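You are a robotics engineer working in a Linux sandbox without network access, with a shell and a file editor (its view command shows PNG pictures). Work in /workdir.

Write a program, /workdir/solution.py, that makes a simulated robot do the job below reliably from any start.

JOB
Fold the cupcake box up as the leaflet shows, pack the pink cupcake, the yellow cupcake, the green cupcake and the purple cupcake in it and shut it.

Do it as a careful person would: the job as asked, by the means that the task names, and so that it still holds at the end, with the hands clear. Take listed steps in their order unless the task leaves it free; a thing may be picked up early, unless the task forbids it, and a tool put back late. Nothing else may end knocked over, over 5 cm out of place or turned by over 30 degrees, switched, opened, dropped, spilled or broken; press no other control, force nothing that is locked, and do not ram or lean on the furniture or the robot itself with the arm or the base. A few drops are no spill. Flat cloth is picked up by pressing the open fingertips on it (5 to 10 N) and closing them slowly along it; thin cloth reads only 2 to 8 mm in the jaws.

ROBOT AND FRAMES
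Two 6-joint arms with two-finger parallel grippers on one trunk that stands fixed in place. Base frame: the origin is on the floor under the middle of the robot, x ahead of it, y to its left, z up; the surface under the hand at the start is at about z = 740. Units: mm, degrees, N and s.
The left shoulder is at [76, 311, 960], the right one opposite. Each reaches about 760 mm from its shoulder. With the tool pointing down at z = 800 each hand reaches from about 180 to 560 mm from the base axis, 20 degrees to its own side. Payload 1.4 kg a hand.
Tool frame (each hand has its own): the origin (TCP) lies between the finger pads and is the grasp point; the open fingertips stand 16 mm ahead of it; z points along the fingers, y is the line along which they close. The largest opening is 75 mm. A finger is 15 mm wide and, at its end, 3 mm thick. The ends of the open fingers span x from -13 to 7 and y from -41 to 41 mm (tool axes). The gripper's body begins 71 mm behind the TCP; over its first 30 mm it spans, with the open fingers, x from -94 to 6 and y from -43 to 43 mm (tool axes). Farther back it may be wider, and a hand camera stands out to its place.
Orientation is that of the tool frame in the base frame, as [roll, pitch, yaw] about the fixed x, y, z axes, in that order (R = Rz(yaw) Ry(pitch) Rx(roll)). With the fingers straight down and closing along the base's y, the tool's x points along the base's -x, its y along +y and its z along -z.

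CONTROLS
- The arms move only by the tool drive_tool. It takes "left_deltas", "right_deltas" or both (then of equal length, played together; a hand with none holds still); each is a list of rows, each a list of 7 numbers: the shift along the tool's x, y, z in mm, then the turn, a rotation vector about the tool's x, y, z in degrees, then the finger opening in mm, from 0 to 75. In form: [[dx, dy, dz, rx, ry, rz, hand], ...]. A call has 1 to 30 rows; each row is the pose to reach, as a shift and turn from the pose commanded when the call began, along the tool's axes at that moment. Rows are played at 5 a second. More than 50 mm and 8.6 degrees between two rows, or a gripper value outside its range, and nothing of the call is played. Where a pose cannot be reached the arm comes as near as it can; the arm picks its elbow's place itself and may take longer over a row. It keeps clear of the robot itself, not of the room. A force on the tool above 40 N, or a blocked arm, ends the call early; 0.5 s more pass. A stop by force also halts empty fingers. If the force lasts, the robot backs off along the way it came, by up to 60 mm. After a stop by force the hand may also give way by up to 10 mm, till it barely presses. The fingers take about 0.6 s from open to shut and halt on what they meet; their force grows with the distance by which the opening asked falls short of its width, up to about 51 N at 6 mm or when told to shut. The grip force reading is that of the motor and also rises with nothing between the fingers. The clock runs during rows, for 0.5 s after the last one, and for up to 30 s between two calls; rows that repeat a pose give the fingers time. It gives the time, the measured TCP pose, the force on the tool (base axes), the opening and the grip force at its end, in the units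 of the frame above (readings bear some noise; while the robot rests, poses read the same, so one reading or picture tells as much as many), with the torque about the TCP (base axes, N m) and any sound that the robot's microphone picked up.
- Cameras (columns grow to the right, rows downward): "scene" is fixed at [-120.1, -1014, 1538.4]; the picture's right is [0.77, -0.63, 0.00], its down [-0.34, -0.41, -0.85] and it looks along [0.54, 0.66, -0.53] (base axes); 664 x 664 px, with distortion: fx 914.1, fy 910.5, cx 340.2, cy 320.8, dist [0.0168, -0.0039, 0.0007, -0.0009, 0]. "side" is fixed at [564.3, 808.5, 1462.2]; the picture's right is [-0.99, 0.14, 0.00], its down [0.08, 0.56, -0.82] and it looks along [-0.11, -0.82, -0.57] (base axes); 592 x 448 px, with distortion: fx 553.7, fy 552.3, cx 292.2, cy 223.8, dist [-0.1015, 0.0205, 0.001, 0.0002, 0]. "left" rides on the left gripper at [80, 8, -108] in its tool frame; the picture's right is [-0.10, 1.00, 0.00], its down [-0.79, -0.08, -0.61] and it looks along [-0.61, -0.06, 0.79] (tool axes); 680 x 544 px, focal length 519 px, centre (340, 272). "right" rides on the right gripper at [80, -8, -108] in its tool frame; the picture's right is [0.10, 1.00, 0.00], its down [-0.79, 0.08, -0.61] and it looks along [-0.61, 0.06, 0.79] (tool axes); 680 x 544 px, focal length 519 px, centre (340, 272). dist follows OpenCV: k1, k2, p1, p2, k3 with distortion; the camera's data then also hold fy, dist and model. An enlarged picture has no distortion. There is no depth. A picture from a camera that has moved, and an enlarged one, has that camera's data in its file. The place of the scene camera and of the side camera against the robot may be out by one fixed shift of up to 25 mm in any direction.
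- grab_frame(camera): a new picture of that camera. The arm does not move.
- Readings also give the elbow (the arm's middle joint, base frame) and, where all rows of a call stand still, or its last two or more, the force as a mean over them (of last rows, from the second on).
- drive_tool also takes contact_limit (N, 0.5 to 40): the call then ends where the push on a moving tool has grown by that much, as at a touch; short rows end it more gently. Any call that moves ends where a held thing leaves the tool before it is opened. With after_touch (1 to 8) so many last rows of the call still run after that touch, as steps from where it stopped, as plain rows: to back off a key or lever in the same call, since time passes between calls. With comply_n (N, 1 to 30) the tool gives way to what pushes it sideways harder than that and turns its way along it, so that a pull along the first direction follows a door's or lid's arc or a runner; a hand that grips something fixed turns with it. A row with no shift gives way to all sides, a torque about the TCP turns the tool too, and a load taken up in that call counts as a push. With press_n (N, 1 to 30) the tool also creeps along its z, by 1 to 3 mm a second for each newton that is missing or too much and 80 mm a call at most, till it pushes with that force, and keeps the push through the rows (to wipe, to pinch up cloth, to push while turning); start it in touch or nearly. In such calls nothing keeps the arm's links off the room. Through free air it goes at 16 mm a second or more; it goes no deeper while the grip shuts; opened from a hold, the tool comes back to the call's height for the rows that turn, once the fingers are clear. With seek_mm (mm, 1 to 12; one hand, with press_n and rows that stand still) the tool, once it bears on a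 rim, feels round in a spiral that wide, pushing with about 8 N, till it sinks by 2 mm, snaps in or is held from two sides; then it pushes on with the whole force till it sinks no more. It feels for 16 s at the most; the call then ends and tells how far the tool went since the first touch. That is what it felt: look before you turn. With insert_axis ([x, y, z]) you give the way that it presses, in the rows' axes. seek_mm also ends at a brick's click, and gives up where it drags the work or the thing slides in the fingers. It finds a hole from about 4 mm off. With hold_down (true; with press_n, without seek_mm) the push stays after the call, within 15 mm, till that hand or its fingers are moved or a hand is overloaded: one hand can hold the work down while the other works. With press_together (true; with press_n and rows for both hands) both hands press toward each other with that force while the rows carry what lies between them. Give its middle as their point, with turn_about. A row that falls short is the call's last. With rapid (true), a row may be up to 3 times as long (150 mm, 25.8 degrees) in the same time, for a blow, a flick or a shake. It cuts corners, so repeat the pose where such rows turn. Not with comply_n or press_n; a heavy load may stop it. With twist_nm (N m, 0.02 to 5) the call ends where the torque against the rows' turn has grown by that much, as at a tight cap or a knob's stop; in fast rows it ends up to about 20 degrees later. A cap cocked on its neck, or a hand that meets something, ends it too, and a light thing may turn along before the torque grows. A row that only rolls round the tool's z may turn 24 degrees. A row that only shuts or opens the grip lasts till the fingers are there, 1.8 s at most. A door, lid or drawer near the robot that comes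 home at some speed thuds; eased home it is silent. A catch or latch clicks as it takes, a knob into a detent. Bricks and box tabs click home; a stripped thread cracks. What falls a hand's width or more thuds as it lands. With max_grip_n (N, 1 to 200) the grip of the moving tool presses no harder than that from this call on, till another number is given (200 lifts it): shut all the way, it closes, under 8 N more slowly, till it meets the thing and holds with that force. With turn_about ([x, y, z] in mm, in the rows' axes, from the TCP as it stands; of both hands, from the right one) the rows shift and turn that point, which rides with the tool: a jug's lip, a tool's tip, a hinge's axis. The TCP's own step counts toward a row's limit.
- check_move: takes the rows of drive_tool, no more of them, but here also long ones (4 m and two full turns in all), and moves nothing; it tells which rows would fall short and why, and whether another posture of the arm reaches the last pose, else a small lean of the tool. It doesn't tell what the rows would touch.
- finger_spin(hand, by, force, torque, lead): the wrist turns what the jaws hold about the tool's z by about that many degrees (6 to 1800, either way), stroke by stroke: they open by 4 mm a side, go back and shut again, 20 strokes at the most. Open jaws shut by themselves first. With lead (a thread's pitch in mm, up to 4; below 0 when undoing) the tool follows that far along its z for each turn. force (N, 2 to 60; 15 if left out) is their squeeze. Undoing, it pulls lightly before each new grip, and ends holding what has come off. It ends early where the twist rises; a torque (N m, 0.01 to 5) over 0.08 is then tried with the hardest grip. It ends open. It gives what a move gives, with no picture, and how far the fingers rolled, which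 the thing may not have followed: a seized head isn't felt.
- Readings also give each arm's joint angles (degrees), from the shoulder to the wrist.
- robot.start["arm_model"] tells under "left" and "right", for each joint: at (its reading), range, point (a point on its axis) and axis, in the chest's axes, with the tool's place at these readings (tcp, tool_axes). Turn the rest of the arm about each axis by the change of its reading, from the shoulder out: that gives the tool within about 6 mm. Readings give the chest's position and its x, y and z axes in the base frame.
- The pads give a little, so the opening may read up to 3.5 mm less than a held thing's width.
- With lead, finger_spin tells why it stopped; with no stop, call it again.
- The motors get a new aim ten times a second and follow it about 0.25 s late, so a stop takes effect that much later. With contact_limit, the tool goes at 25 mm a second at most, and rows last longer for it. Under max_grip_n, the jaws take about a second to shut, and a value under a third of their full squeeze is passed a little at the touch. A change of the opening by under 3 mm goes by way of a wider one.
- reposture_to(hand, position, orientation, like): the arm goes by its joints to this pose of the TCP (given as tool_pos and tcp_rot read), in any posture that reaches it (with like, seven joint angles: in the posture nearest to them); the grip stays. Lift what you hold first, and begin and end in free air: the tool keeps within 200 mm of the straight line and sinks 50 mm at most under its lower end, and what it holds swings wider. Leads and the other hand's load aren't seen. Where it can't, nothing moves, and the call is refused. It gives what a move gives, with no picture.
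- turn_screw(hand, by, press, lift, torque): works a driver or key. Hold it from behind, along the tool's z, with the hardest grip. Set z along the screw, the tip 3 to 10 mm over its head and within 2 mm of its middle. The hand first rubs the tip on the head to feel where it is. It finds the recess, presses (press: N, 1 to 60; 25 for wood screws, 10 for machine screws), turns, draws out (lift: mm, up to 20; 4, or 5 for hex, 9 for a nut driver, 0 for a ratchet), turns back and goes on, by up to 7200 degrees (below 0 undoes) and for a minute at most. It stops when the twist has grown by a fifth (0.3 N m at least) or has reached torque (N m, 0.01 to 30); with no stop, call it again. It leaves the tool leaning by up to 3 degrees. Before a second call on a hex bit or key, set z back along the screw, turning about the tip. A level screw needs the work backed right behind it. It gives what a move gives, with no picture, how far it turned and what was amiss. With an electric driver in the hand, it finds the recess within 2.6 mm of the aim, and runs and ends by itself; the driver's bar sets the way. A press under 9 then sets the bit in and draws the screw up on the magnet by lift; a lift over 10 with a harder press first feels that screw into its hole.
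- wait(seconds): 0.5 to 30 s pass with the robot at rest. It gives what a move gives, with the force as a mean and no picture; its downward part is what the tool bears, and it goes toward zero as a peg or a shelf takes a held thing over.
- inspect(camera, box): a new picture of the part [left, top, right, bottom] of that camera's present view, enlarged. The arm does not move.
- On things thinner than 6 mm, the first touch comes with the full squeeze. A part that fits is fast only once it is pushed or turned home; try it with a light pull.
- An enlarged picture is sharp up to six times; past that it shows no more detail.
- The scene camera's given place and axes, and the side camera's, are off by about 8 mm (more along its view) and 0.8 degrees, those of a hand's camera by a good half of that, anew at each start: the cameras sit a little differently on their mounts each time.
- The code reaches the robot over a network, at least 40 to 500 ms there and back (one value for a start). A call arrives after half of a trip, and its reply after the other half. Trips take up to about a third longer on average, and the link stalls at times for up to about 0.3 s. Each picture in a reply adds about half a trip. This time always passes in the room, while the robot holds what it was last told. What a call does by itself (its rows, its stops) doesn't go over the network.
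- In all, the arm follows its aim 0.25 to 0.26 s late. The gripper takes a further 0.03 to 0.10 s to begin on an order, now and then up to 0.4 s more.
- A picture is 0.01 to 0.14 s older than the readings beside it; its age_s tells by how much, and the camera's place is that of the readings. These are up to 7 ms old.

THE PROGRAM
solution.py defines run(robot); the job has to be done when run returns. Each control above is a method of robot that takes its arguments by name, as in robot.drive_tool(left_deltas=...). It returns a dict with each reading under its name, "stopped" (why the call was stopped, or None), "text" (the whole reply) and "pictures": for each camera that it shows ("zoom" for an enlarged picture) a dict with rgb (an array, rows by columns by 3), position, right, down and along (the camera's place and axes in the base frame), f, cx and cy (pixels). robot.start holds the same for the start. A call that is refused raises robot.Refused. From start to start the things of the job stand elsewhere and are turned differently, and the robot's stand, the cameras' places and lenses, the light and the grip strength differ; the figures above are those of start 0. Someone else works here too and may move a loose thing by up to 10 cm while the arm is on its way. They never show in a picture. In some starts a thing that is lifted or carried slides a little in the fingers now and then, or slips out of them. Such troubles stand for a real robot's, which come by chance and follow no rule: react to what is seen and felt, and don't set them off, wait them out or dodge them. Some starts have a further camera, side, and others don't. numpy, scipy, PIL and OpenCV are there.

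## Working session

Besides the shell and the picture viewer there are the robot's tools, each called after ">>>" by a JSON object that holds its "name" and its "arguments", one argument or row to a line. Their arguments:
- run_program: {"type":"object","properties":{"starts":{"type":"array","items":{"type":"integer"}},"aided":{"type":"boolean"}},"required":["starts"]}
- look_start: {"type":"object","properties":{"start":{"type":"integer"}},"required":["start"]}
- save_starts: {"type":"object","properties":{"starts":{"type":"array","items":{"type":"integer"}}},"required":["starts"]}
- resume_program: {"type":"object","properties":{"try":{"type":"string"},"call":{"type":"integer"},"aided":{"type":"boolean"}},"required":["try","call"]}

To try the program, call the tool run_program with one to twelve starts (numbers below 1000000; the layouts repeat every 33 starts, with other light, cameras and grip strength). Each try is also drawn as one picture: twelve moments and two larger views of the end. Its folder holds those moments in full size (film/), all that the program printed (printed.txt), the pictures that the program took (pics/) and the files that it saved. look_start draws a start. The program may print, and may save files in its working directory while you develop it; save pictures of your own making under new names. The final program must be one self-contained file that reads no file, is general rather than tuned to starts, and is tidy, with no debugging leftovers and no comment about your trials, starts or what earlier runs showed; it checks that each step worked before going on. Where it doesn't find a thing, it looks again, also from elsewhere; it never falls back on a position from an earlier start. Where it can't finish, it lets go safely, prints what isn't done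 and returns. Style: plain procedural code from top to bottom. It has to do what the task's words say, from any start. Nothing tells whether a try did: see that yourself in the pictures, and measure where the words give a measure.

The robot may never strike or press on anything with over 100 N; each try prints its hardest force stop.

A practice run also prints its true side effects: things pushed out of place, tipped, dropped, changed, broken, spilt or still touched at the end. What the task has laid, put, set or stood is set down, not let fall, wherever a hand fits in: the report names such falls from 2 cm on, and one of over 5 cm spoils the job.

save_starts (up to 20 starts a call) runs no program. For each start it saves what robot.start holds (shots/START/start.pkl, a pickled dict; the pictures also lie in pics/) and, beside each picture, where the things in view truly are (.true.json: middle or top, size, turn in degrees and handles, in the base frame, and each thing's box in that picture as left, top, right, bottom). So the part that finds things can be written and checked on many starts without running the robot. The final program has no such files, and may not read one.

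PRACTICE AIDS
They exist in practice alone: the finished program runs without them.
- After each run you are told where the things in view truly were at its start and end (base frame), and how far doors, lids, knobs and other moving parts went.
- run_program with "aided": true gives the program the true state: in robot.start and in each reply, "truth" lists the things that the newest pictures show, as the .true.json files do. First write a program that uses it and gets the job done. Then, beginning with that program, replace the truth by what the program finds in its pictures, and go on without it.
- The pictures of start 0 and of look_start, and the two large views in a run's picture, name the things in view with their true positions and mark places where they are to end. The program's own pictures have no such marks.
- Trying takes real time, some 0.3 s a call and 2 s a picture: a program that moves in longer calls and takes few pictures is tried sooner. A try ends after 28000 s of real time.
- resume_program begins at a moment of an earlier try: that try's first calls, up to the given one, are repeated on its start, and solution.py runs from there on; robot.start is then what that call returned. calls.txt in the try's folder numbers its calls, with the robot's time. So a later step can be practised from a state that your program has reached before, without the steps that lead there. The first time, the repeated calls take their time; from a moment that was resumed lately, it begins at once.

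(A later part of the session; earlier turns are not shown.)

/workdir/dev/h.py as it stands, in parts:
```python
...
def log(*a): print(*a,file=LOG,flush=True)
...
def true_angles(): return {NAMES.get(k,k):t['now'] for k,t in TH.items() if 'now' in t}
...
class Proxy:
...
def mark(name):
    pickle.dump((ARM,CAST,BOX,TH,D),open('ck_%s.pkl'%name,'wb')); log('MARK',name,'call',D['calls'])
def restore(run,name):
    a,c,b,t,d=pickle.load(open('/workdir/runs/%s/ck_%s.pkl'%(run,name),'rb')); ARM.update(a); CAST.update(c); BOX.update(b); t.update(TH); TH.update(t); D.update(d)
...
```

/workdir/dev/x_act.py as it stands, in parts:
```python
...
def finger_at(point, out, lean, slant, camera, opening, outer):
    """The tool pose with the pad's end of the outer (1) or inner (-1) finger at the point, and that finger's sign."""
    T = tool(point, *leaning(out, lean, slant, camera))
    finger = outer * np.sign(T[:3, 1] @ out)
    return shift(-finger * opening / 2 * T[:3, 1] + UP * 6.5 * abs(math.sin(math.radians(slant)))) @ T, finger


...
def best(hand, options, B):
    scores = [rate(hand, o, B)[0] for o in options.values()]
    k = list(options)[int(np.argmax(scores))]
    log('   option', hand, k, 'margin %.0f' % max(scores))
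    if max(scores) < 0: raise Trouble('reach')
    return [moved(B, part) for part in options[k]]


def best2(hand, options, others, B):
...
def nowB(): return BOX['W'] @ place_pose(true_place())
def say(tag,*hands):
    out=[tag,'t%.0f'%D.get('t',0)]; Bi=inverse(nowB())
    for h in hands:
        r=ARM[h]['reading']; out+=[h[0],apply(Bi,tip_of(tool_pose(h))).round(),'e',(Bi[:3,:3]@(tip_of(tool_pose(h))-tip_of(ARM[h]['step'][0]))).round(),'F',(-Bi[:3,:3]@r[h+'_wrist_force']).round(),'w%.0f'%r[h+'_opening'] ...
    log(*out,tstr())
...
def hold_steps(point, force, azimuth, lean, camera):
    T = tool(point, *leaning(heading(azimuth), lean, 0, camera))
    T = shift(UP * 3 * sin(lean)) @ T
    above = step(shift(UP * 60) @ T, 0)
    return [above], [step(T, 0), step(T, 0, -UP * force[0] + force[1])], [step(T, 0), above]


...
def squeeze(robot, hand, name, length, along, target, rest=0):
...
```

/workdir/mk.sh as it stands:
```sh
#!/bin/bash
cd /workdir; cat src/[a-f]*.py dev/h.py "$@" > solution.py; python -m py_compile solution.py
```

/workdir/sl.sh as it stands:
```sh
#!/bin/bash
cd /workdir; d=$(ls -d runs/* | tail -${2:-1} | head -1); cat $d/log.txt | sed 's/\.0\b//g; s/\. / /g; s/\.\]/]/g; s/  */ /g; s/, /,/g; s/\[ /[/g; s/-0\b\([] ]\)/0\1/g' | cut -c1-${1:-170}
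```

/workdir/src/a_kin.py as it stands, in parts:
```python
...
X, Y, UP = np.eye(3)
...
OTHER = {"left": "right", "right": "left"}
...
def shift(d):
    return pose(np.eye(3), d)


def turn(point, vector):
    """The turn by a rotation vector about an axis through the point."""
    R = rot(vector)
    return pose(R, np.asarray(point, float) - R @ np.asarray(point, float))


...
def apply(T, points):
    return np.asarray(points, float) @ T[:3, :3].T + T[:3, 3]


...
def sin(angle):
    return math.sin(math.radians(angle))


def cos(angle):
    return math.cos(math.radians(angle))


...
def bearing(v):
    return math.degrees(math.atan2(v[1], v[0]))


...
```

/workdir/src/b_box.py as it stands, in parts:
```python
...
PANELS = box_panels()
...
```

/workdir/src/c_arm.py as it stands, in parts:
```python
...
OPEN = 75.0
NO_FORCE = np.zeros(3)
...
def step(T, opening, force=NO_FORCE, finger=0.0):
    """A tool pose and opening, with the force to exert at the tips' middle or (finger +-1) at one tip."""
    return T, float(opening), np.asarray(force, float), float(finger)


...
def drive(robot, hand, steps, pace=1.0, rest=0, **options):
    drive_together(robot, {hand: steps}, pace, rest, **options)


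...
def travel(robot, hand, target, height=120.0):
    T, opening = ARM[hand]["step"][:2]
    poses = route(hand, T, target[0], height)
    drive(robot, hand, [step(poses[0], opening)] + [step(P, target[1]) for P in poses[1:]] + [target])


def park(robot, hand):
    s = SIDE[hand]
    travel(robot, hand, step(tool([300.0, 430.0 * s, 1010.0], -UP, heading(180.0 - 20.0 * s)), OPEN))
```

>>> {"name": "resume_program", "arguments": {
  "try": "040_start10",
  "call": 39,
  "aided": true
}}

```text
start 10: the program crashed; ended at 121 s after 5 calls; force stops 0; side effects: none; picture: runs/041_start10/film.png
truly, at the start (base frame, mm): cupcake box middle [413.0, -6.0, 741.0], turned 173.0 degrees; pink cupcake middle [633.0, 80.0, 761.0], turned -125.0 degrees; cupcake box inside top [413.0, -8.0, 743.0], turned 173.0 degrees; yellow cupcake middle [400.0, 282.0, 761.0], turned 117.0 degrees; green cupcake middle [640.0, 235.0, 761.0], turned -166.0 degrees; purple cupcake middle [444.0, 352.0, 761.0], turned 5.0 degrees; cupcake box right back ear middle [297.0, -99.0, 741.0], turned to 0.0 degrees (shut 90.0, open 0.0); cupcake box right side middle [311.0, 7.0, 741.0], turned to -0.0 degrees (shut 90.0, open 0.0); cupcake box back wall middle [399.0, -113.0, 741.0], turned to -0.0 degrees (shut 90.0, open 0.0); cupcake box right lid wing middle [293.0, -207.0, 741.0], turned to 0.0 degrees (shut 90.0, open 0.0); cupcake box right front ear middle [325.0, 114.0, 741.0], turned to -0.0 degrees (shut 90.0, open 0.0); cupcake box lid middle [385.0, -215.0, 741.0], turned to -0.0 degrees (shut 90.0, open 0.0); cupcake box front wall middle [427.0, 101.0, 741.0], turned to -0.0 degrees (shut 90.0, open 0.0); cupcake box inner wall middle [435.0, 160.0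, 741.0], turned to -0.0 degrees (shut 90.0, open 0.0); cupcake box wall top middle [431.0, 131.0, 741.0], turned to -0.0 degrees (shut 90.0, open 0.0); cupcake box left back ear middle [501.0, -126.0, 741.0], turned to 0.0 degrees (shut 90.0, open 0.0)
truly, at the end (base frame, mm): cupcake box middle [404.0, -60.0, 741.0], turned 154.0 degrees; pink cupcake middle [633.0, 80.0, 761.0], turned -125.0 degrees; cupcake box inside top [403.0, -61.0, 743.0], turned 154.0 degrees; yellow cupcake middle [400.0, 282.0, 761.0], turned 117.0 degrees; green cupcake middle [640.0, 235.0, 761.0], turned -166.0 degrees; purple cupcake middle [444.0, 352.0, 761.0], turned 5.0 degrees; cupcake box right side middle [311.0, -15.0, 742.0], turned to 0.8 degrees (shut 90.0, open 0.0); cupcake box left side middle [497.0, -104.0, 742.0], turned to 0.2 degrees (shut 90.0, open 0.0); cupcake box right front ear middle [357.0, 82.0, 742.0], turned to 0.1 degrees (shut 90.0, open 0.0); cupcake box back wall middle [357.0, -157.0, 742.0], turned to 0.1 degrees (shut 90.0, open 0.0); cupcake box front wall middle [450.0, 38.0, 742.0], turned to 0.2 degrees (shut 90.0, open 0.0); cupcake box right back ear middle [264.0, -112.0, 742.0], turned to 0.2 degrees (shut 90.0, open 0.0); cupcake box left back ear middle [450.0, -201.0, 742.0], turned to 0.2 degrees (shut 90.0, open 0.0); cupcake box left front ear middle [543.0, -7.0, 742.0], turned to 0.0 degrees (shut 90.0, open 0.0); cupcake box wall top middle [463.0, 65.0, 742.0], turned to -0.1 degrees (shut 90.0, open 0.0); cupcake box inner wall middle [476.0, 92.0, 742.0], turned to 0.1 degrees (shut 90.0, open 0.0)
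truly, parts that move: cupcake box right back ear turns from 90 (shut) to 0 (open) degrees: 0 at the start, 0 to 0.2 on the way, 0.2 at the end; cupcake box right side turns from 90 (shut) to 0 (open) degrees: -0 at the start, -0 to 0.8 on the way, 0.8 at the end; cupcake box back wall turns from 90 (shut) to 0 (open) degrees: -0 at the start, -0 to 0.1 on the way, 0.1 at the end; cupcake box right lid wing turns from 90 (shut) to 0 (open) degrees: 0 at the start, 0 to 0 on the way, 0 at the end; cupcake box right front ear turns from 90 (shut) to 0 (open) degrees: -0 at the start, -0 to 0.1 on the way, 0.1 at the end; cupcake box lid turns from 90 (shut) to 0 (open) degrees: -0 at the start, -0 to -0 on the way, 0 at the end; cupcake box front wall turns from 90 (shut) to 0 (open) degrees: -0 at the start, -0 to 0.2 on the way, 0.2 at the end; cupcake box inner wall turns from 90 (shut) to 0 (open) degrees: -0 at the start, -0 to 0.1 on the way, 0.1 at the end
Traceback (most recent call last):
  File "solution.py", line 859, in run
    lift(robot,'left','right side',53.5,0,[-25,0,3.],push=12,press=23); mark('l1')
    ~~~~^^^^^^^^^^^^^^^^^^^^^^^^^^^^^^^^^^^^^^^^^^^^^^^^^^^^^^^^^^^^^^
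  File "solution.py", line 818, in lift
    for s in L[2]: drive(robot, worker, [s], .1); say('lift', worker)
                   ~~~~~^^^^^^^^^^^^^^^^^^^^^^^^
  File "solution.py", line 329, in drive
    drive_together(robot, {hand: steps}, pace, rest, **options)
    ~~~~~~~~~~~~~~^^^^^^^^^^^^^^^^^^^^^^^^^^^^^^^^^^^^^^^^^^^^^
  File "solution.py", line 325, in drive_together
    raise Trouble("an arm was held up: %s" % (reading["stopped"] or "it fell short"))
<run_path>.Trouble: an arm was held up: stopped in row 5 (left hand): the arm was blocked (hand on something outside); the commanded pose is now the measured one
```

```bash
cd /workdir; ./sl.sh 250
```

```text
 option left (-20,1) (-40,28,-1) [1 1 19]
hold t110 r [-25 3 1] e [0 3 -4] F [4 0 -21] w0 box(404,-60,741,154 t0) 
edge t118 l [129 -11 -2] e [-4 -11 -5] F [-14 1 -1] w0 
 ODD ['stops so far: 1','stopped in row 5 (left hand): the arm was blocked (hand on something outside); the commanded pose is now the measured one']
```

```bash
cd /workdir
cat >> dev/x_act.py <<'E'


def lever_steps(name, length, along, top, slant, camera, push=7.0, lean=4):
    p = PANELS[name]; out = -p['out']; crease = p['crease'] + p['axis'] * along
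    def at(angle, gap, height, force):
        radial = out * cos(angle) + UP * sin(angle)
        T, f = finger_at(crease + radial * (length + 3 + gap) + UP * (height - 1.2), out, lean, slant, camera, 0, 1)
        return step(T, 0, -radial * force[0] - UP * force[1])
    touch = [at(0, 12, 0, (0, 0)), at(0, 12, 0, (0, 4)), at(0, 0, 0, (push + 2, 4))]
    arc = [at(a, 0, 0, (push, 0)) for a in np.linspace(0, top, 9)]
    return [at(0, 12, 50, (0, 0))], touch, arc, arc[-2:0:-1] + [at(3, 0, 0, (0, 0)), at(3, 15, 0, (0, 0)), at(3, 15, 40, (0, 0))]


def holds(name, point, press, side=0.0):
    out = PANELS[name]['out']
    return {(a, l, c): hold_steps(np.array(point), (press, -out * side), bearing(out) + a, l, c) for a in range(-120, 121, 40) for l in (5, 15, 28) for c in (1, -1)}


def lever(robot, worker, name, length, along, holder_at, top=45, press=16):
    B = nowB(); helper = OTHER[worker]
    L, H = best2(worker, {(s, c): lever_steps(name, length, along, top, s, c) for s in (-20, -10, 0, 10, 20) for c in (1, -1)}, holds(name, holder_at, press, 3), B)
    travel(robot, helper, H[0][0]); drive(robot, helper, H[1], .5); say('hold', helper)
    travel(robot, worker, L[0][0]); drive(robot, worker, L[1], .3); say('edge', worker)
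    for i in (0, 2, 4, 6): drive(robot, worker, L[2][i:i + 2 + (i == 6)], .2); say('lift', worker)
    drive(robot, worker, L[3], .5); say('off', worker); drive(robot, helper, H[2]); say('free')


def tilt_steps(name, wall, along, top, slant, camera, angle):
    p, w = PANELS[name], PANELS[wall]
    grip = w['crease'] + w['axis'] * along + UP * 33
    T = finger_at(grip, w['out'], 0, slant, camera, 0, 1)[0]
    arc = [step(shift(apply(turn(p['crease'], -p['axis'] * a), grip) - grip) @ T, 0) for a in np.linspace(0, top, 7)]
    wide = shift(w['out'] * 20 * cos(angle)) @ T
    return [step(shift(UP * 60) @ wide, OPEN)], [step(wide, OPEN), step(T, 50), step(T, 0)], arc, arc[::-1] + [step(T, 0, -UP * 2), step(wide, OPEN), step(shift(UP * 60) @ wide, OPEN)]


def tilt(robot, worker, name, wall, along, holder_at, top=45, press=16):
    B = nowB(); helper = OTHER[worker]; a = true_angles()[wall]
    L, H = best2(worker, {(s, c): tilt_steps(name, wall, along, top, s, c, a) for s in (-20, -10, 0, 10, 20) for c in (1, -1)}, holds(name, holder_at, press), B)
    travel(robot, helper, H[0][0]); drive(robot, helper, H[1], .5); say('hold', helper)
    travel(robot, worker, L[0][0]); drive(robot, worker, L[1], .5, rest=4); say('grip', worker)
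    for i in (0, 2, 4): drive(robot, worker, L[2][i:i + 2 + (i == 4)], .3); say('lift', worker)
    drive(robot, helper, H[2]); say('free'); drive(robot, worker, L[3], .5); say('off', worker)
E
cat > dev/e14.py <<'E'
def run(robot):
    robot=Proxy(robot); restore('040_start10','d2')
    lever(robot,'left','left side',206.5,0,[-108,0,3.]); mark('l1')
    park(robot,'left')
    squeeze(robot,'right','left side',53.5,0,170); mark('s1')
    tilt(robot,'right','right side','left side',0,[108,0,3.]); mark('t1')
    park(robot,'right')
    squeeze(robot,'left','right side',53.5,0,170); mark('s2')
E
./mk.sh dev/x_cal.py dev/x_act.py dev/e14.py
```

```text
(no output)
```

>>> {"name": "resume_program", "arguments": {
  "try": "040_start10",
  "call": 39,
  "aided": true
}}

```text
start 10: the program ran to its end; ended at 192 s after 34 calls; force stops 0; side effects: none; picture: runs/042_start10/film.png
truly, at the start (base frame, mm): cupcake box middle [413.0, -6.0, 741.0], turned 173.0 degrees; pink cupcake middle [633.0, 80.0, 761.0], turned -125.0 degrees; cupcake box inside top [413.0, -8.0, 743.0], turned 173.0 degrees; yellow cupcake middle [400.0, 282.0, 761.0], turned 117.0 degrees; green cupcake middle [640.0, 235.0, 761.0], turned -166.0 degrees; purple cupcake middle [444.0, 352.0, 761.0], turned 5.0 degrees; cupcake box right back ear middle [297.0, -99.0, 741.0], turned to 0.0 degrees (shut 90.0, open 0.0); cupcake box right side middle [311.0, 7.0, 741.0], turned to -0.0 degrees (shut 90.0, open 0.0); cupcake box back wall middle [399.0, -113.0, 741.0], turned to -0.0 degrees (shut 90.0, open 0.0); cupcake box right lid wing middle [293.0, -207.0, 741.0], turned to 0.0 degrees (shut 90.0, open 0.0); cupcake box right front ear middle [325.0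, 114.0, 741.0], turned to -0.0 degrees (shut 90.0, open 0.0); cupcake box lid middle [385.0, -215.0, 741.0], turned to -0.0 degrees (shut 90.0, open 0.0); cupcake box front wall middle [427.0, 101.0, 741.0], turned to -0.0 degrees (shut 90.0, open 0.0); cupcake box inner wall middle [435.0, 160.0, 741.0], turned to -0.0 degrees (shut 90.0, open 0.0); cupcake box wall top middle [431.0, 131.0, 741.0], turned to -0.0 degrees (shut 90.0, open 0.0); cupcake box left back ear middle [501.0, -126.0, 741.0], turned to 0.0 degrees (shut 90.0, open 0.0)
truly, at the end (base frame, mm): cupcake box middle [401.0, -56.0, 741.0], turned 155.0 degrees; pink cupcake middle [633.0, 80.0, 761.0], turned -125.0 degrees; cupcake box inside top [400.0, -58.0, 743.0], turned 155.0 degrees; yellow cupcake middle [400.0, 282.0, 761.0], turned 117.0 degrees; green cupcake middle [640.0, 235.0, 761.0], turned -166.0 degrees; purple cupcake middle [444.0, 352.0, 761.0], turned 5.0 degrees; cupcake box right side middle [307.0, -12.0, 742.0], turned to 0.2 degrees (shut 90.0, open 0.0); cupcake box right front ear middle [353.0, 85.0, 742.0], turned to 0.0 degrees (shut 90.0, open 0.0); cupcake box right back ear middle [262.0, -110.0, 742.0], turned to 0.2 degrees (shut 90.0, open 0.0); cupcake box front wall middle [446.0, 42.0, 742.0], turned to 0.2 degrees (shut 90.0, open 0.0); cupcake box back wall middle [355.0, -154.0, 742.0], turned to 0.0 degrees (shut 90.0, open 0.0); cupcake box wall top middle [459.0, 69.0, 742.0], turned to -0.1 degrees (shut 90.0, open 0.0); cupcake box inner wall middle [472.0, 96.0, 742.0], turned to 0.1 degrees (shut 90.0, open 0.0); cupcake box left side middle [493.0, -99.0, 748.0], turned to 14.3 degrees (shut 90.0, open 0.0); cupcake box right lid wing middle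 [226.0, -211.0, 742.0], turned to 0.0 degrees (shut 90.0, open 0.0); cupcake box left front ear middle [539.0, -2.0, 748.0], turned to 0.1 degrees (shut 90.0, open 0.0)
truly, parts that move: cupcake box right back ear turns from 90 (shut) to 0 (open) degrees: 0 at the start, 0 to 0.2 on the way, 0.2 at the end; cupcake box right side turns from 90 (shut) to 0 (open) degrees: -0 at the start, -0.1 to 7 on the way, 0.2 at the end; cupcake box back wall turns from 90 (shut) to 0 (open) degrees: -0 at the start, -0 to 13.3 on the way, 0 at the end; cupcake box right lid wing turns from 90 (shut) to 0 (open) degrees: 0 at the start, 0 to 0 on the way, 0 at the end; cupcake box right front ear turns from 90 (shut) to 0 (open) degrees: -0 at the start, -0 to -0 on the way, 0 at the end; cupcake box lid turns from 90 (shut) to 0 (open) degrees: -0 at the start, -0.1 to -0 on the way, -0 at the end; cupcake box front wall turns from 90 (shut) to 0 (open) degrees: -0 at the start, -0 to 1.2 on the way, 0.2 at the end; cupcake box inner wall turns from 90 (shut) to 0 (open) degrees: -0 at the start, -0 to 0.1 on the way, 0.1 at the end
```

```bash
cd /workdir; ./sl.sh 250
```

```text
 option left (-20,1) (-80,28,-1) [12 12 19]
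hold t110 r [-106 3 1] e [3 4 -3] F [3 -1 -16] w0 box(403,-60,741,154 t0) 
edge t118 l [130 -11 -3] e [-2 -11 -6] F [-10 2 -4] w0 
lift t120 l [130 -9 16] e [-2 -9 -7] F [-6 2 0] w0 box(404,-60,747,154 t4) B=2 rs=2 ls=4 
lift t122 l [125 -10 53] e [-1 -10 -10] F [-7 1 2] w0 box(406,-61,760,154 t14) B=4 rs=5 ls=14 
lift t123 l [116 -10 89] e [1 -10 -12] F [-7 2 0] w0 box(410,-63,774,154 t25) B=7 rs=6 ls=24 
lift t125 l [95 -11 137] e [5 -10 -14] F [-4 1 -2] w0 box(420,-68,792,154 t41) B=13 rs=7 ls=40 
off t128 l [150 -2 53] e [2 -2 -1] F [-1 0 1] w0 box(404,-60,748,154 t5) B=1 rs=1 F=1 ls=5 
free t130 box(404,-59,742,155 t0) ls=12 
MARK l1 call 49
 option right (10,-1) margin 18
(17,130)
thumb t141 r [-95 5 2] e [2 5 -4] F [1 2 -25] w74 box(404,-59,741,155 t0) lw=1 
sq t142 r [-93 3 6] e [0 4 -5] F [1 0 -25] w62 box(402,-59,741,155 t0) ls=22 
sq t144 r [-79 4 7] e [0 4 -6] F [0 0 -24] w40 box(403,-59,741,155 t0) ls=14 
sq t146 r [-66 4 2] e [1 4 -6] F [2 1 -24] w13 box(404,-59,741,155 t0) 
undo t149 r [-99 2 76] e [0 2 -5] F [-2 -2 1] w74 box(403,-59,741,155 t0) 
MARK s1 call 56
 option right (20,-1) (40,28,-1) [1 20 1]
hold t155 l [111 5 1] e [3 5 -3] F [0 1 -15] w0 box(403,-59,742,155 t0) rs=0 
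grip t160 r [-77 0 32] e [0 0 -4] F [0 0 1] w0 
lift t161 r [-72 0 53] e [-1 0 -3] F [3 2 1] w0 
lift t163 r [-54 0 91] e [-1 0 -2] F [1 0 1] w0 
lift t165 r [-10 -2 134] e [-2 -2 -2] F [0 2 0] w0 
free t166 
off t169 r [-95 0 93] e [1 0 -3] F [-1 -1 1] w74 
MARK t1 call 65
 option left (-10,1) margin 8
(16,130)
thumb t182 l [108 -3 1] e [10 -3 -6] F [0 -1 -22] w75 box(403,-59,741,155 t0) 
sq t184 l [99 -2 6] e [7 -3 -5] F [-1 -1 -22] w65 box(403,-58,741,155 t0) F=0 
sq t186 l [83 -2 7] e [4 -4 -6] F [-1 -1 -23] w44 box(402,-57,741,155 t0) 
sq t188 l [66 -3 1] e [3 -4 -6] F [0 -1 -22] w13 box(400,-56,741,155 t0) 
undo t192 l [96 3 77] e [2 1 -3] F [0 1 0] w75 box(401,-56,741,155 t0) 
MARK s2 call 73
```

```bash
cd /workdir
cat >> dev/x_act.py <<'E'


def squeeze_steps(name, length, along, angle, target, slant, camera, roll=32.0, press=18.0):
    p = PANELS[name]; out = p['out']; crease = p['crease'] + p['axis'] * along
    first = -2.0
    d = min(68.0 - length * cos(angle), max(length * sin(min(target - 90 - roll, 90)) / cos(roll) + 6, 14))
    thumb = crease - out * d + UP * 1.5
    def at(lean, w, dd=NO_FORCE, force=0.0, shut=False):
        T, f = finger_at(thumb + dd, out, -lean, slant, camera, w, -1)
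        return step(T, 0 if shut else w, -UP * force, f * (w / 75 if shut else 1))
    def gap(a, lean):
        if a < 90 + lean: return (d + length * cos(a)) * cos(lean) + length * sin(a) * sin(lean) + 1.5
        return (d * sin(a) + 1.5 - 1.5 * cos(a)) / sin(a - lean)
    above = [at(first, OPEN, out * 5 + UP * (length + 20))]
    down = [at(first, OPEN, out * 5 + UP * 10), at(first, OPEN, UP * 10), at(first, OPEN), at(first, OPEN, force=press)]
    stick = []; a, lean = angle, first
    h = length * sin(angle - first) - d * sin(first)
    for l in np.linspace(first, roll + 4, 9):
        if a - lean > 58: break
        lean = l; a = lean + math.degrees(math.asin(min(1, (h + d * sin(lean)) / length)))
        stick.append(at(lean, gap(a, lean), force=press, shut=True))
    fold = []; top = a
    if a - lean > 58:
        top = min(target, 90 + roll + math.degrees(math.asin(min(1, (d - 3) * cos(roll) / length))))
        angles = np.linspace(a, top, 7)
        leans = np.interp(angles, [a, max(a + 20, 100)], [lean, roll])
        fold = [at(l, min(OPEN, gap(x, l) - 1.5), force=press) for x, l in zip(angles, leans)]
    undo = [at(first + 8, OPEN, force=press), at(first + 8, OPEN), at(first + 8, OPEN, UP * (length + 20))]
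    squeeze_steps.info = (round(d), round(a), round(lean), round(top))
    return above, down, stick, fold, undo


def squeeze(robot, hand, name, length, along, target, rest=0):
    B = nowB(); a = true_angles()[name]
    S = best(hand, {(s, c): squeeze_steps(name, length, along, a, target, s, c) for s in (-10, 0, 10, 20) for c in (1, -1)}, B); log(squeeze_steps.info)
    travel(robot, hand, S[0][0], 70); drive(robot, hand, S[1], .5); say('thumb', hand)
    if S[2]:
        drive(robot, hand, S[2][:1], 1, rest=4, max_grip_n=10); say('grip', hand)
        for i in range(1, len(S[2]), 4): drive(robot, hand, S[2][i:i + 4], .3); say('roll', hand)
    for i in range(0, len(S[3]), 4): drive(robot, hand, S[3][i:i + 4], .3, max_grip_n=14); say('sq', hand)
    if rest: robot.wait(seconds=rest)
    drive(robot, hand, S[4], .5); say('undo', hand)
E
cat > dev/e14.py <<'E'
def run(robot):
    robot=Proxy(robot); restore('042_start10','l1')
    park(robot,'left')
    for k in range(5):
        if true_angles()['left side']<86: squeeze(robot,'right','left side',53.5,0,175); mark('s%d'%k)
E
./mk.sh dev/x_cal.py dev/x_act.py dev/e14.py
```

```text
(no output)
```

>>> {"name": "resume_program", "arguments": {
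  "try": "042_start10",
  "call": 49,
  "aided": true
}}

```text
start 10: the program ran to its end; ended at 206 s after 31 calls; force stops 0; side effects: none; picture: runs/043_start10/film.png
truly, at the start (base frame, mm): cupcake box middle [413.0, -6.0, 741.0], turned 173.0 degrees; pink cupcake middle [633.0, 80.0, 761.0], turned -125.0 degrees; cupcake box inside top [413.0, -8.0, 743.0], turned 173.0 degrees; yellow cupcake middle [400.0, 282.0, 761.0], turned 117.0 degrees; green cupcake middle [640.0, 235.0, 761.0], turned -166.0 degrees; purple cupcake middle [444.0, 352.0, 761.0], turned 5.0 degrees; cupcake box right back ear middle [297.0, -99.0, 741.0], turned to 0.0 degrees (shut 90.0, open 0.0); cupcake box right side middle [311.0, 7.0, 741.0], turned to -0.0 degrees (shut 90.0, open 0.0); cupcake box back wall middle [399.0, -113.0, 741.0], turned to -0.0 degrees (shut 90.0, open 0.0); cupcake box right lid wing middle [293.0, -207.0, 741.0], turned to 0.0 degrees (shut 90.0, open 0.0); cupcake box right front ear middle [325.0, 114.0, 741.0], turned to -0.0 degrees (shut 90.0, open 0.0); cupcake box lid middle [385.0, -215.0, 741.0], turned to -0.0 degrees (shut 90.0, open 0.0); cupcake box front wall middle [427.0, 101.0, 741.0], turned to -0.0 degrees (shut 90.0, open 0.0); cupcake box inner wall middle [435.0, 160.0, 741.0], turned to -0.0 degrees (shut 90.0, open 0.0); cupcake box wall top middle [431.0, 131.0, 741.0], turned to -0.0 degrees (shut 90.0, open 0.0); cupcake box left back ear middle [501.0, -126.0, 741.0], turned to 0.0 degrees (shut 90.0, open 0.0)
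truly, at the end (base frame, mm): cupcake box middle [365.0, -50.0, 741.0], turned 157.0 degrees; pink cupcake middle [633.0, 80.0, 761.0], turned -125.0 degrees; cupcake box inside top [364.0, -51.0, 743.0], turned 157.0 degrees; yellow cupcake middle [400.0, 282.0, 761.0], turned 117.0 degrees; green cupcake middle [640.0, 235.0, 761.0], turned -166.0 degrees; purple cupcake middle [444.0, 352.0, 761.0], turned 5.0 degrees; cupcake box left side middle [456.0, -89.0, 756.0], turned to 32.0 degrees (shut 90.0, open 0.0); cupcake box left back ear middle [414.0, -188.0, 756.0], turned to 0.3 degrees (shut 90.0, open 0.0); cupcake box left front ear middle [498.0, 10.0, 756.0], turned to 0.1 degrees (shut 90.0, open 0.0); cupcake box back wall middle [322.0, -149.0, 742.0], turned to 0.0 degrees (shut 90.0, open 0.0); cupcake box front wall middle [408.0, 50.0, 742.0], turned to 0.2 degrees (shut 90.0, open 0.0); cupcake box wall top middle [420.0, 77.0, 742.0], turned to -0.1 degrees (shut 90.0, open 0.0); cupcake box inner wall middle [431.0, 104.0, 742.0], turned to 0.0 degrees (shut 90.0, open 0.0); cupcake box right side middle [270.0, -9.0, 742.0], turned to 0.4 degrees (shut 90.0, open 0.0); cupcake box left lid wing middle [365.0, -283.0, 742.0], turned to 1.3 degrees (shut 90.0, open 0.0); cupcake box right back ear middle [228.0, -108.0, 742.0], turned to 0.1 degrees (shut 90.0, open 0.0)
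truly, parts that move: cupcake box right back ear turns from 90 (shut) to 0 (open) degrees: 0 at the start, 0 to 0.2 on the way, 0.1 at the end; cupcake box right side turns from 90 (shut) to 0 (open) degrees: -0 at the start, -0 to 7 on the way, 0.4 at the end; cupcake box back wall turns from 90 (shut) to 0 (open) degrees: -0 at the start, -0 to 13.3 on the way, 0 at the end; cupcake box right lid wing turns from 90 (shut) to 0 (open) degrees: 0 at the start, 0 to 0 on the way, 0 at the end; cupcake box right front ear turns from 90 (shut) to 0 (open) degrees: -0 at the start, -0 to 0.2 on the way, 0.2 at the end; cupcake box lid turns from 90 (shut) to 0 (open) degrees: -0 at the start, -0.1 to -0 on the way, 0 at the end; cupcake box front wall turns from 90 (shut) to 0 (open) degrees: -0 at the start, -0 to 1.2 on the way, 0.2 at the end; cupcake box inner wall turns from 90 (shut) to 0 (open) degrees: -0 at the start, -0 to 0.1 on the way, 0 at the end
```

```bash
cd /workdir; ./sl.sh 250
```

```text
 option right (20,-1) margin 18
(16,61,36,61)
thumb t140 r [-99 4 2] e [-1 4 -2] F [0 0 -17] w75 box(404,-59,741,155 t0) lw=1 
grip t142 r [-94 4 2] e [-1 4 -2] F [2 1 -15] w67 box(406,-60,741,155 t0) 
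roll t144 r [-92 4 10] e [1 5 -5] F [3 0 -18] w58 box(403,-60,741,155 t0) ls=31 
roll t147 r [-94 3 15] e [-1 5 -8] F [4 1 -14] w48 box(397,-58,741,155 t0) ls=37 
undo t151 r [-107 1 78] e [-2 3 -4] F [-1 -1 0] w75 box(396,-58,741,155 t0) ls=12 
MARK s0 call 56
 option right (20,-1) margin 18
(16,62,36,62)
thumb t155 r [-100 4 2] e [-2 4 -2] F [0 1 -17] w75 
grip t156 r [-95 3 2] e [-1 3 -2] F [2 0 -16] w65 box(398,-59,741,155 t0) F=0 
roll t159 r [-94 3 11] e [0 4 -4] F [3 0 -15] w56 box(395,-58,741,155 t0) ls=34 
roll t162 r [-92 4 15] e [-1 5 -9] F [4 2 -14] w48 box(391,-57,741,155 t0) ls=49 
undo t165 r [-104 1 78] e [0 2 -5] F [1 0 1] w75 box(390,-56,741,155 t0) ls=20 
MARK s1 call 62
 option right (20,-1) margin 19
(18,71,36,71)
thumb t169 r [-97 4 2] e [-1 4 -2] F [0 0 -17] w75 
grip t171 r [-92 3 2] e [0 4 -2] F [1 1 -19] w67 box(391,-57,741,155 t0) 
roll t173 r [-88 3 10] e [0 4 -4] F [3 1 -17] w59 ls=44 
roll t176 r [-91 4 14] e [0 6 -8] F [5 2 -15] w47 box(382,-54,741,155 t0) ls=57 
undo t179 r [-105 2 78] e [0 3 -5] F [0 -1 0] w75 ls=23 
MARK s2 call 68
 option right (10,-1) margin 19
(19,76,36,76)
thumb t183 r [-98 4 1] e [-3 4 -2] F [-1 0 -18] w75 
grip t185 r [-92 2 1] e [-2 2 -2] F [1 1 -17] w65 box(384,-55,741,155 t0) 
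roll t187 r [-89 1 10] e [-3 1 -3] F [3 1 -17] w57 ls=48 
roll t189 r [-91 2 15] e [-5 1 -6] F [4 1 -16] w46 box(377,-52,741,156 t0) ls=62 
undo t192 r [-103 4 78] e [-1 3 -4] F [0 -1 1] w75 box(375,-52,741,156 t0) ls=28 
MARK s3 call 74
 option right (10,-1) margin 19
(21,83,36,83)
thumb t196 r [-96 4 1] e [-3 4 -1] F [-1 -1 -18] w75 
grip t198 r [-89 2 1] e [0 3 -2] F [2 -1 -16] w65 box(376,-53,741,156 t0) 
roll t200 r [-89 1 10] e [-1 2 -3] F [3 1 -12] w51 box(373,-52,741,156 t0) ls=53 
roll t202 r [-90 1 15] e [-5 2 -5] F [5 0 -15] w41 box(368,-50,741,156 t0) ls=69 
undo t206 r [-103 2 79] e [0 3 -3] F [1 0 1] w75 box(365,-50,741,157 t0) ls=32 
MARK s4 call 80
```

```bash
cd /workdir; ls; cat mk.sh sl.sh; wc -l src/*.py dev/*.py
```

```text
__pycache__
dev
geo.py
mk.sh
mont.py
pics
runs
shots
sl.sh
solution.py
src
start0
summ.py
topv.py
#!/bin/bash
cd /workdir; cat src/[a-f]*.py dev/h.py "$@" > solution.py; python -m py_compile solution.py
#!/bin/bash
cd /workdir; d=$(ls -d runs/* | tail -${2:-1} | head -1); cat $d/log.txt | sed 's/\.0\b//g; s/\. / /g; s/\.\]/]/g; s/  */ /g; s/, /,/g; s/\[ /[/g; s/-0\b\([] ]\)/0\1/g' | cut -c1-${1:-170}
   141 src/a_kin.py
    50 src/b_box.py
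   160 src/c_arm.py
   216 src/d_see.py
    11 dev/base0.py
    22 dev/col.py
    29 dev/e1.py
    34 dev/e10.py
    20 dev/e11.py
     8 dev/e12.py
    29 dev/e13.py
     5 dev/e14.py
    26 dev/e15.py
    27 dev/e2.py
    12 dev/e3.py
    14 dev/e4.py
    32 dev/e5.py
    14 dev/e6.py
    32 dev/e7.py
    20 dev/e8.py
     7 dev/e9.py
    26 dev/feas.py
    23 dev/feas2.py
    29 dev/feas3.py
    53 dev/h.py
   106 dev/kin.py
    12 dev/off.py
    15 dev/t1.py
    13 dev/t2.py
    31 dev/t_cal.py
    50 dev/t_cm.py
    44 dev/t_cm2.py
    30 dev/t_cm3.py
    16 dev/t_find.py
    15 dev/t_kin.py
    19 dev/v1.py
    46 dev/v2.py
    25 dev/v3.py
    42 dev/v4.py
   272 dev/x_act.py
    49 dev/x_cal.py
   120 dev/xlib.py
  1945 total
```

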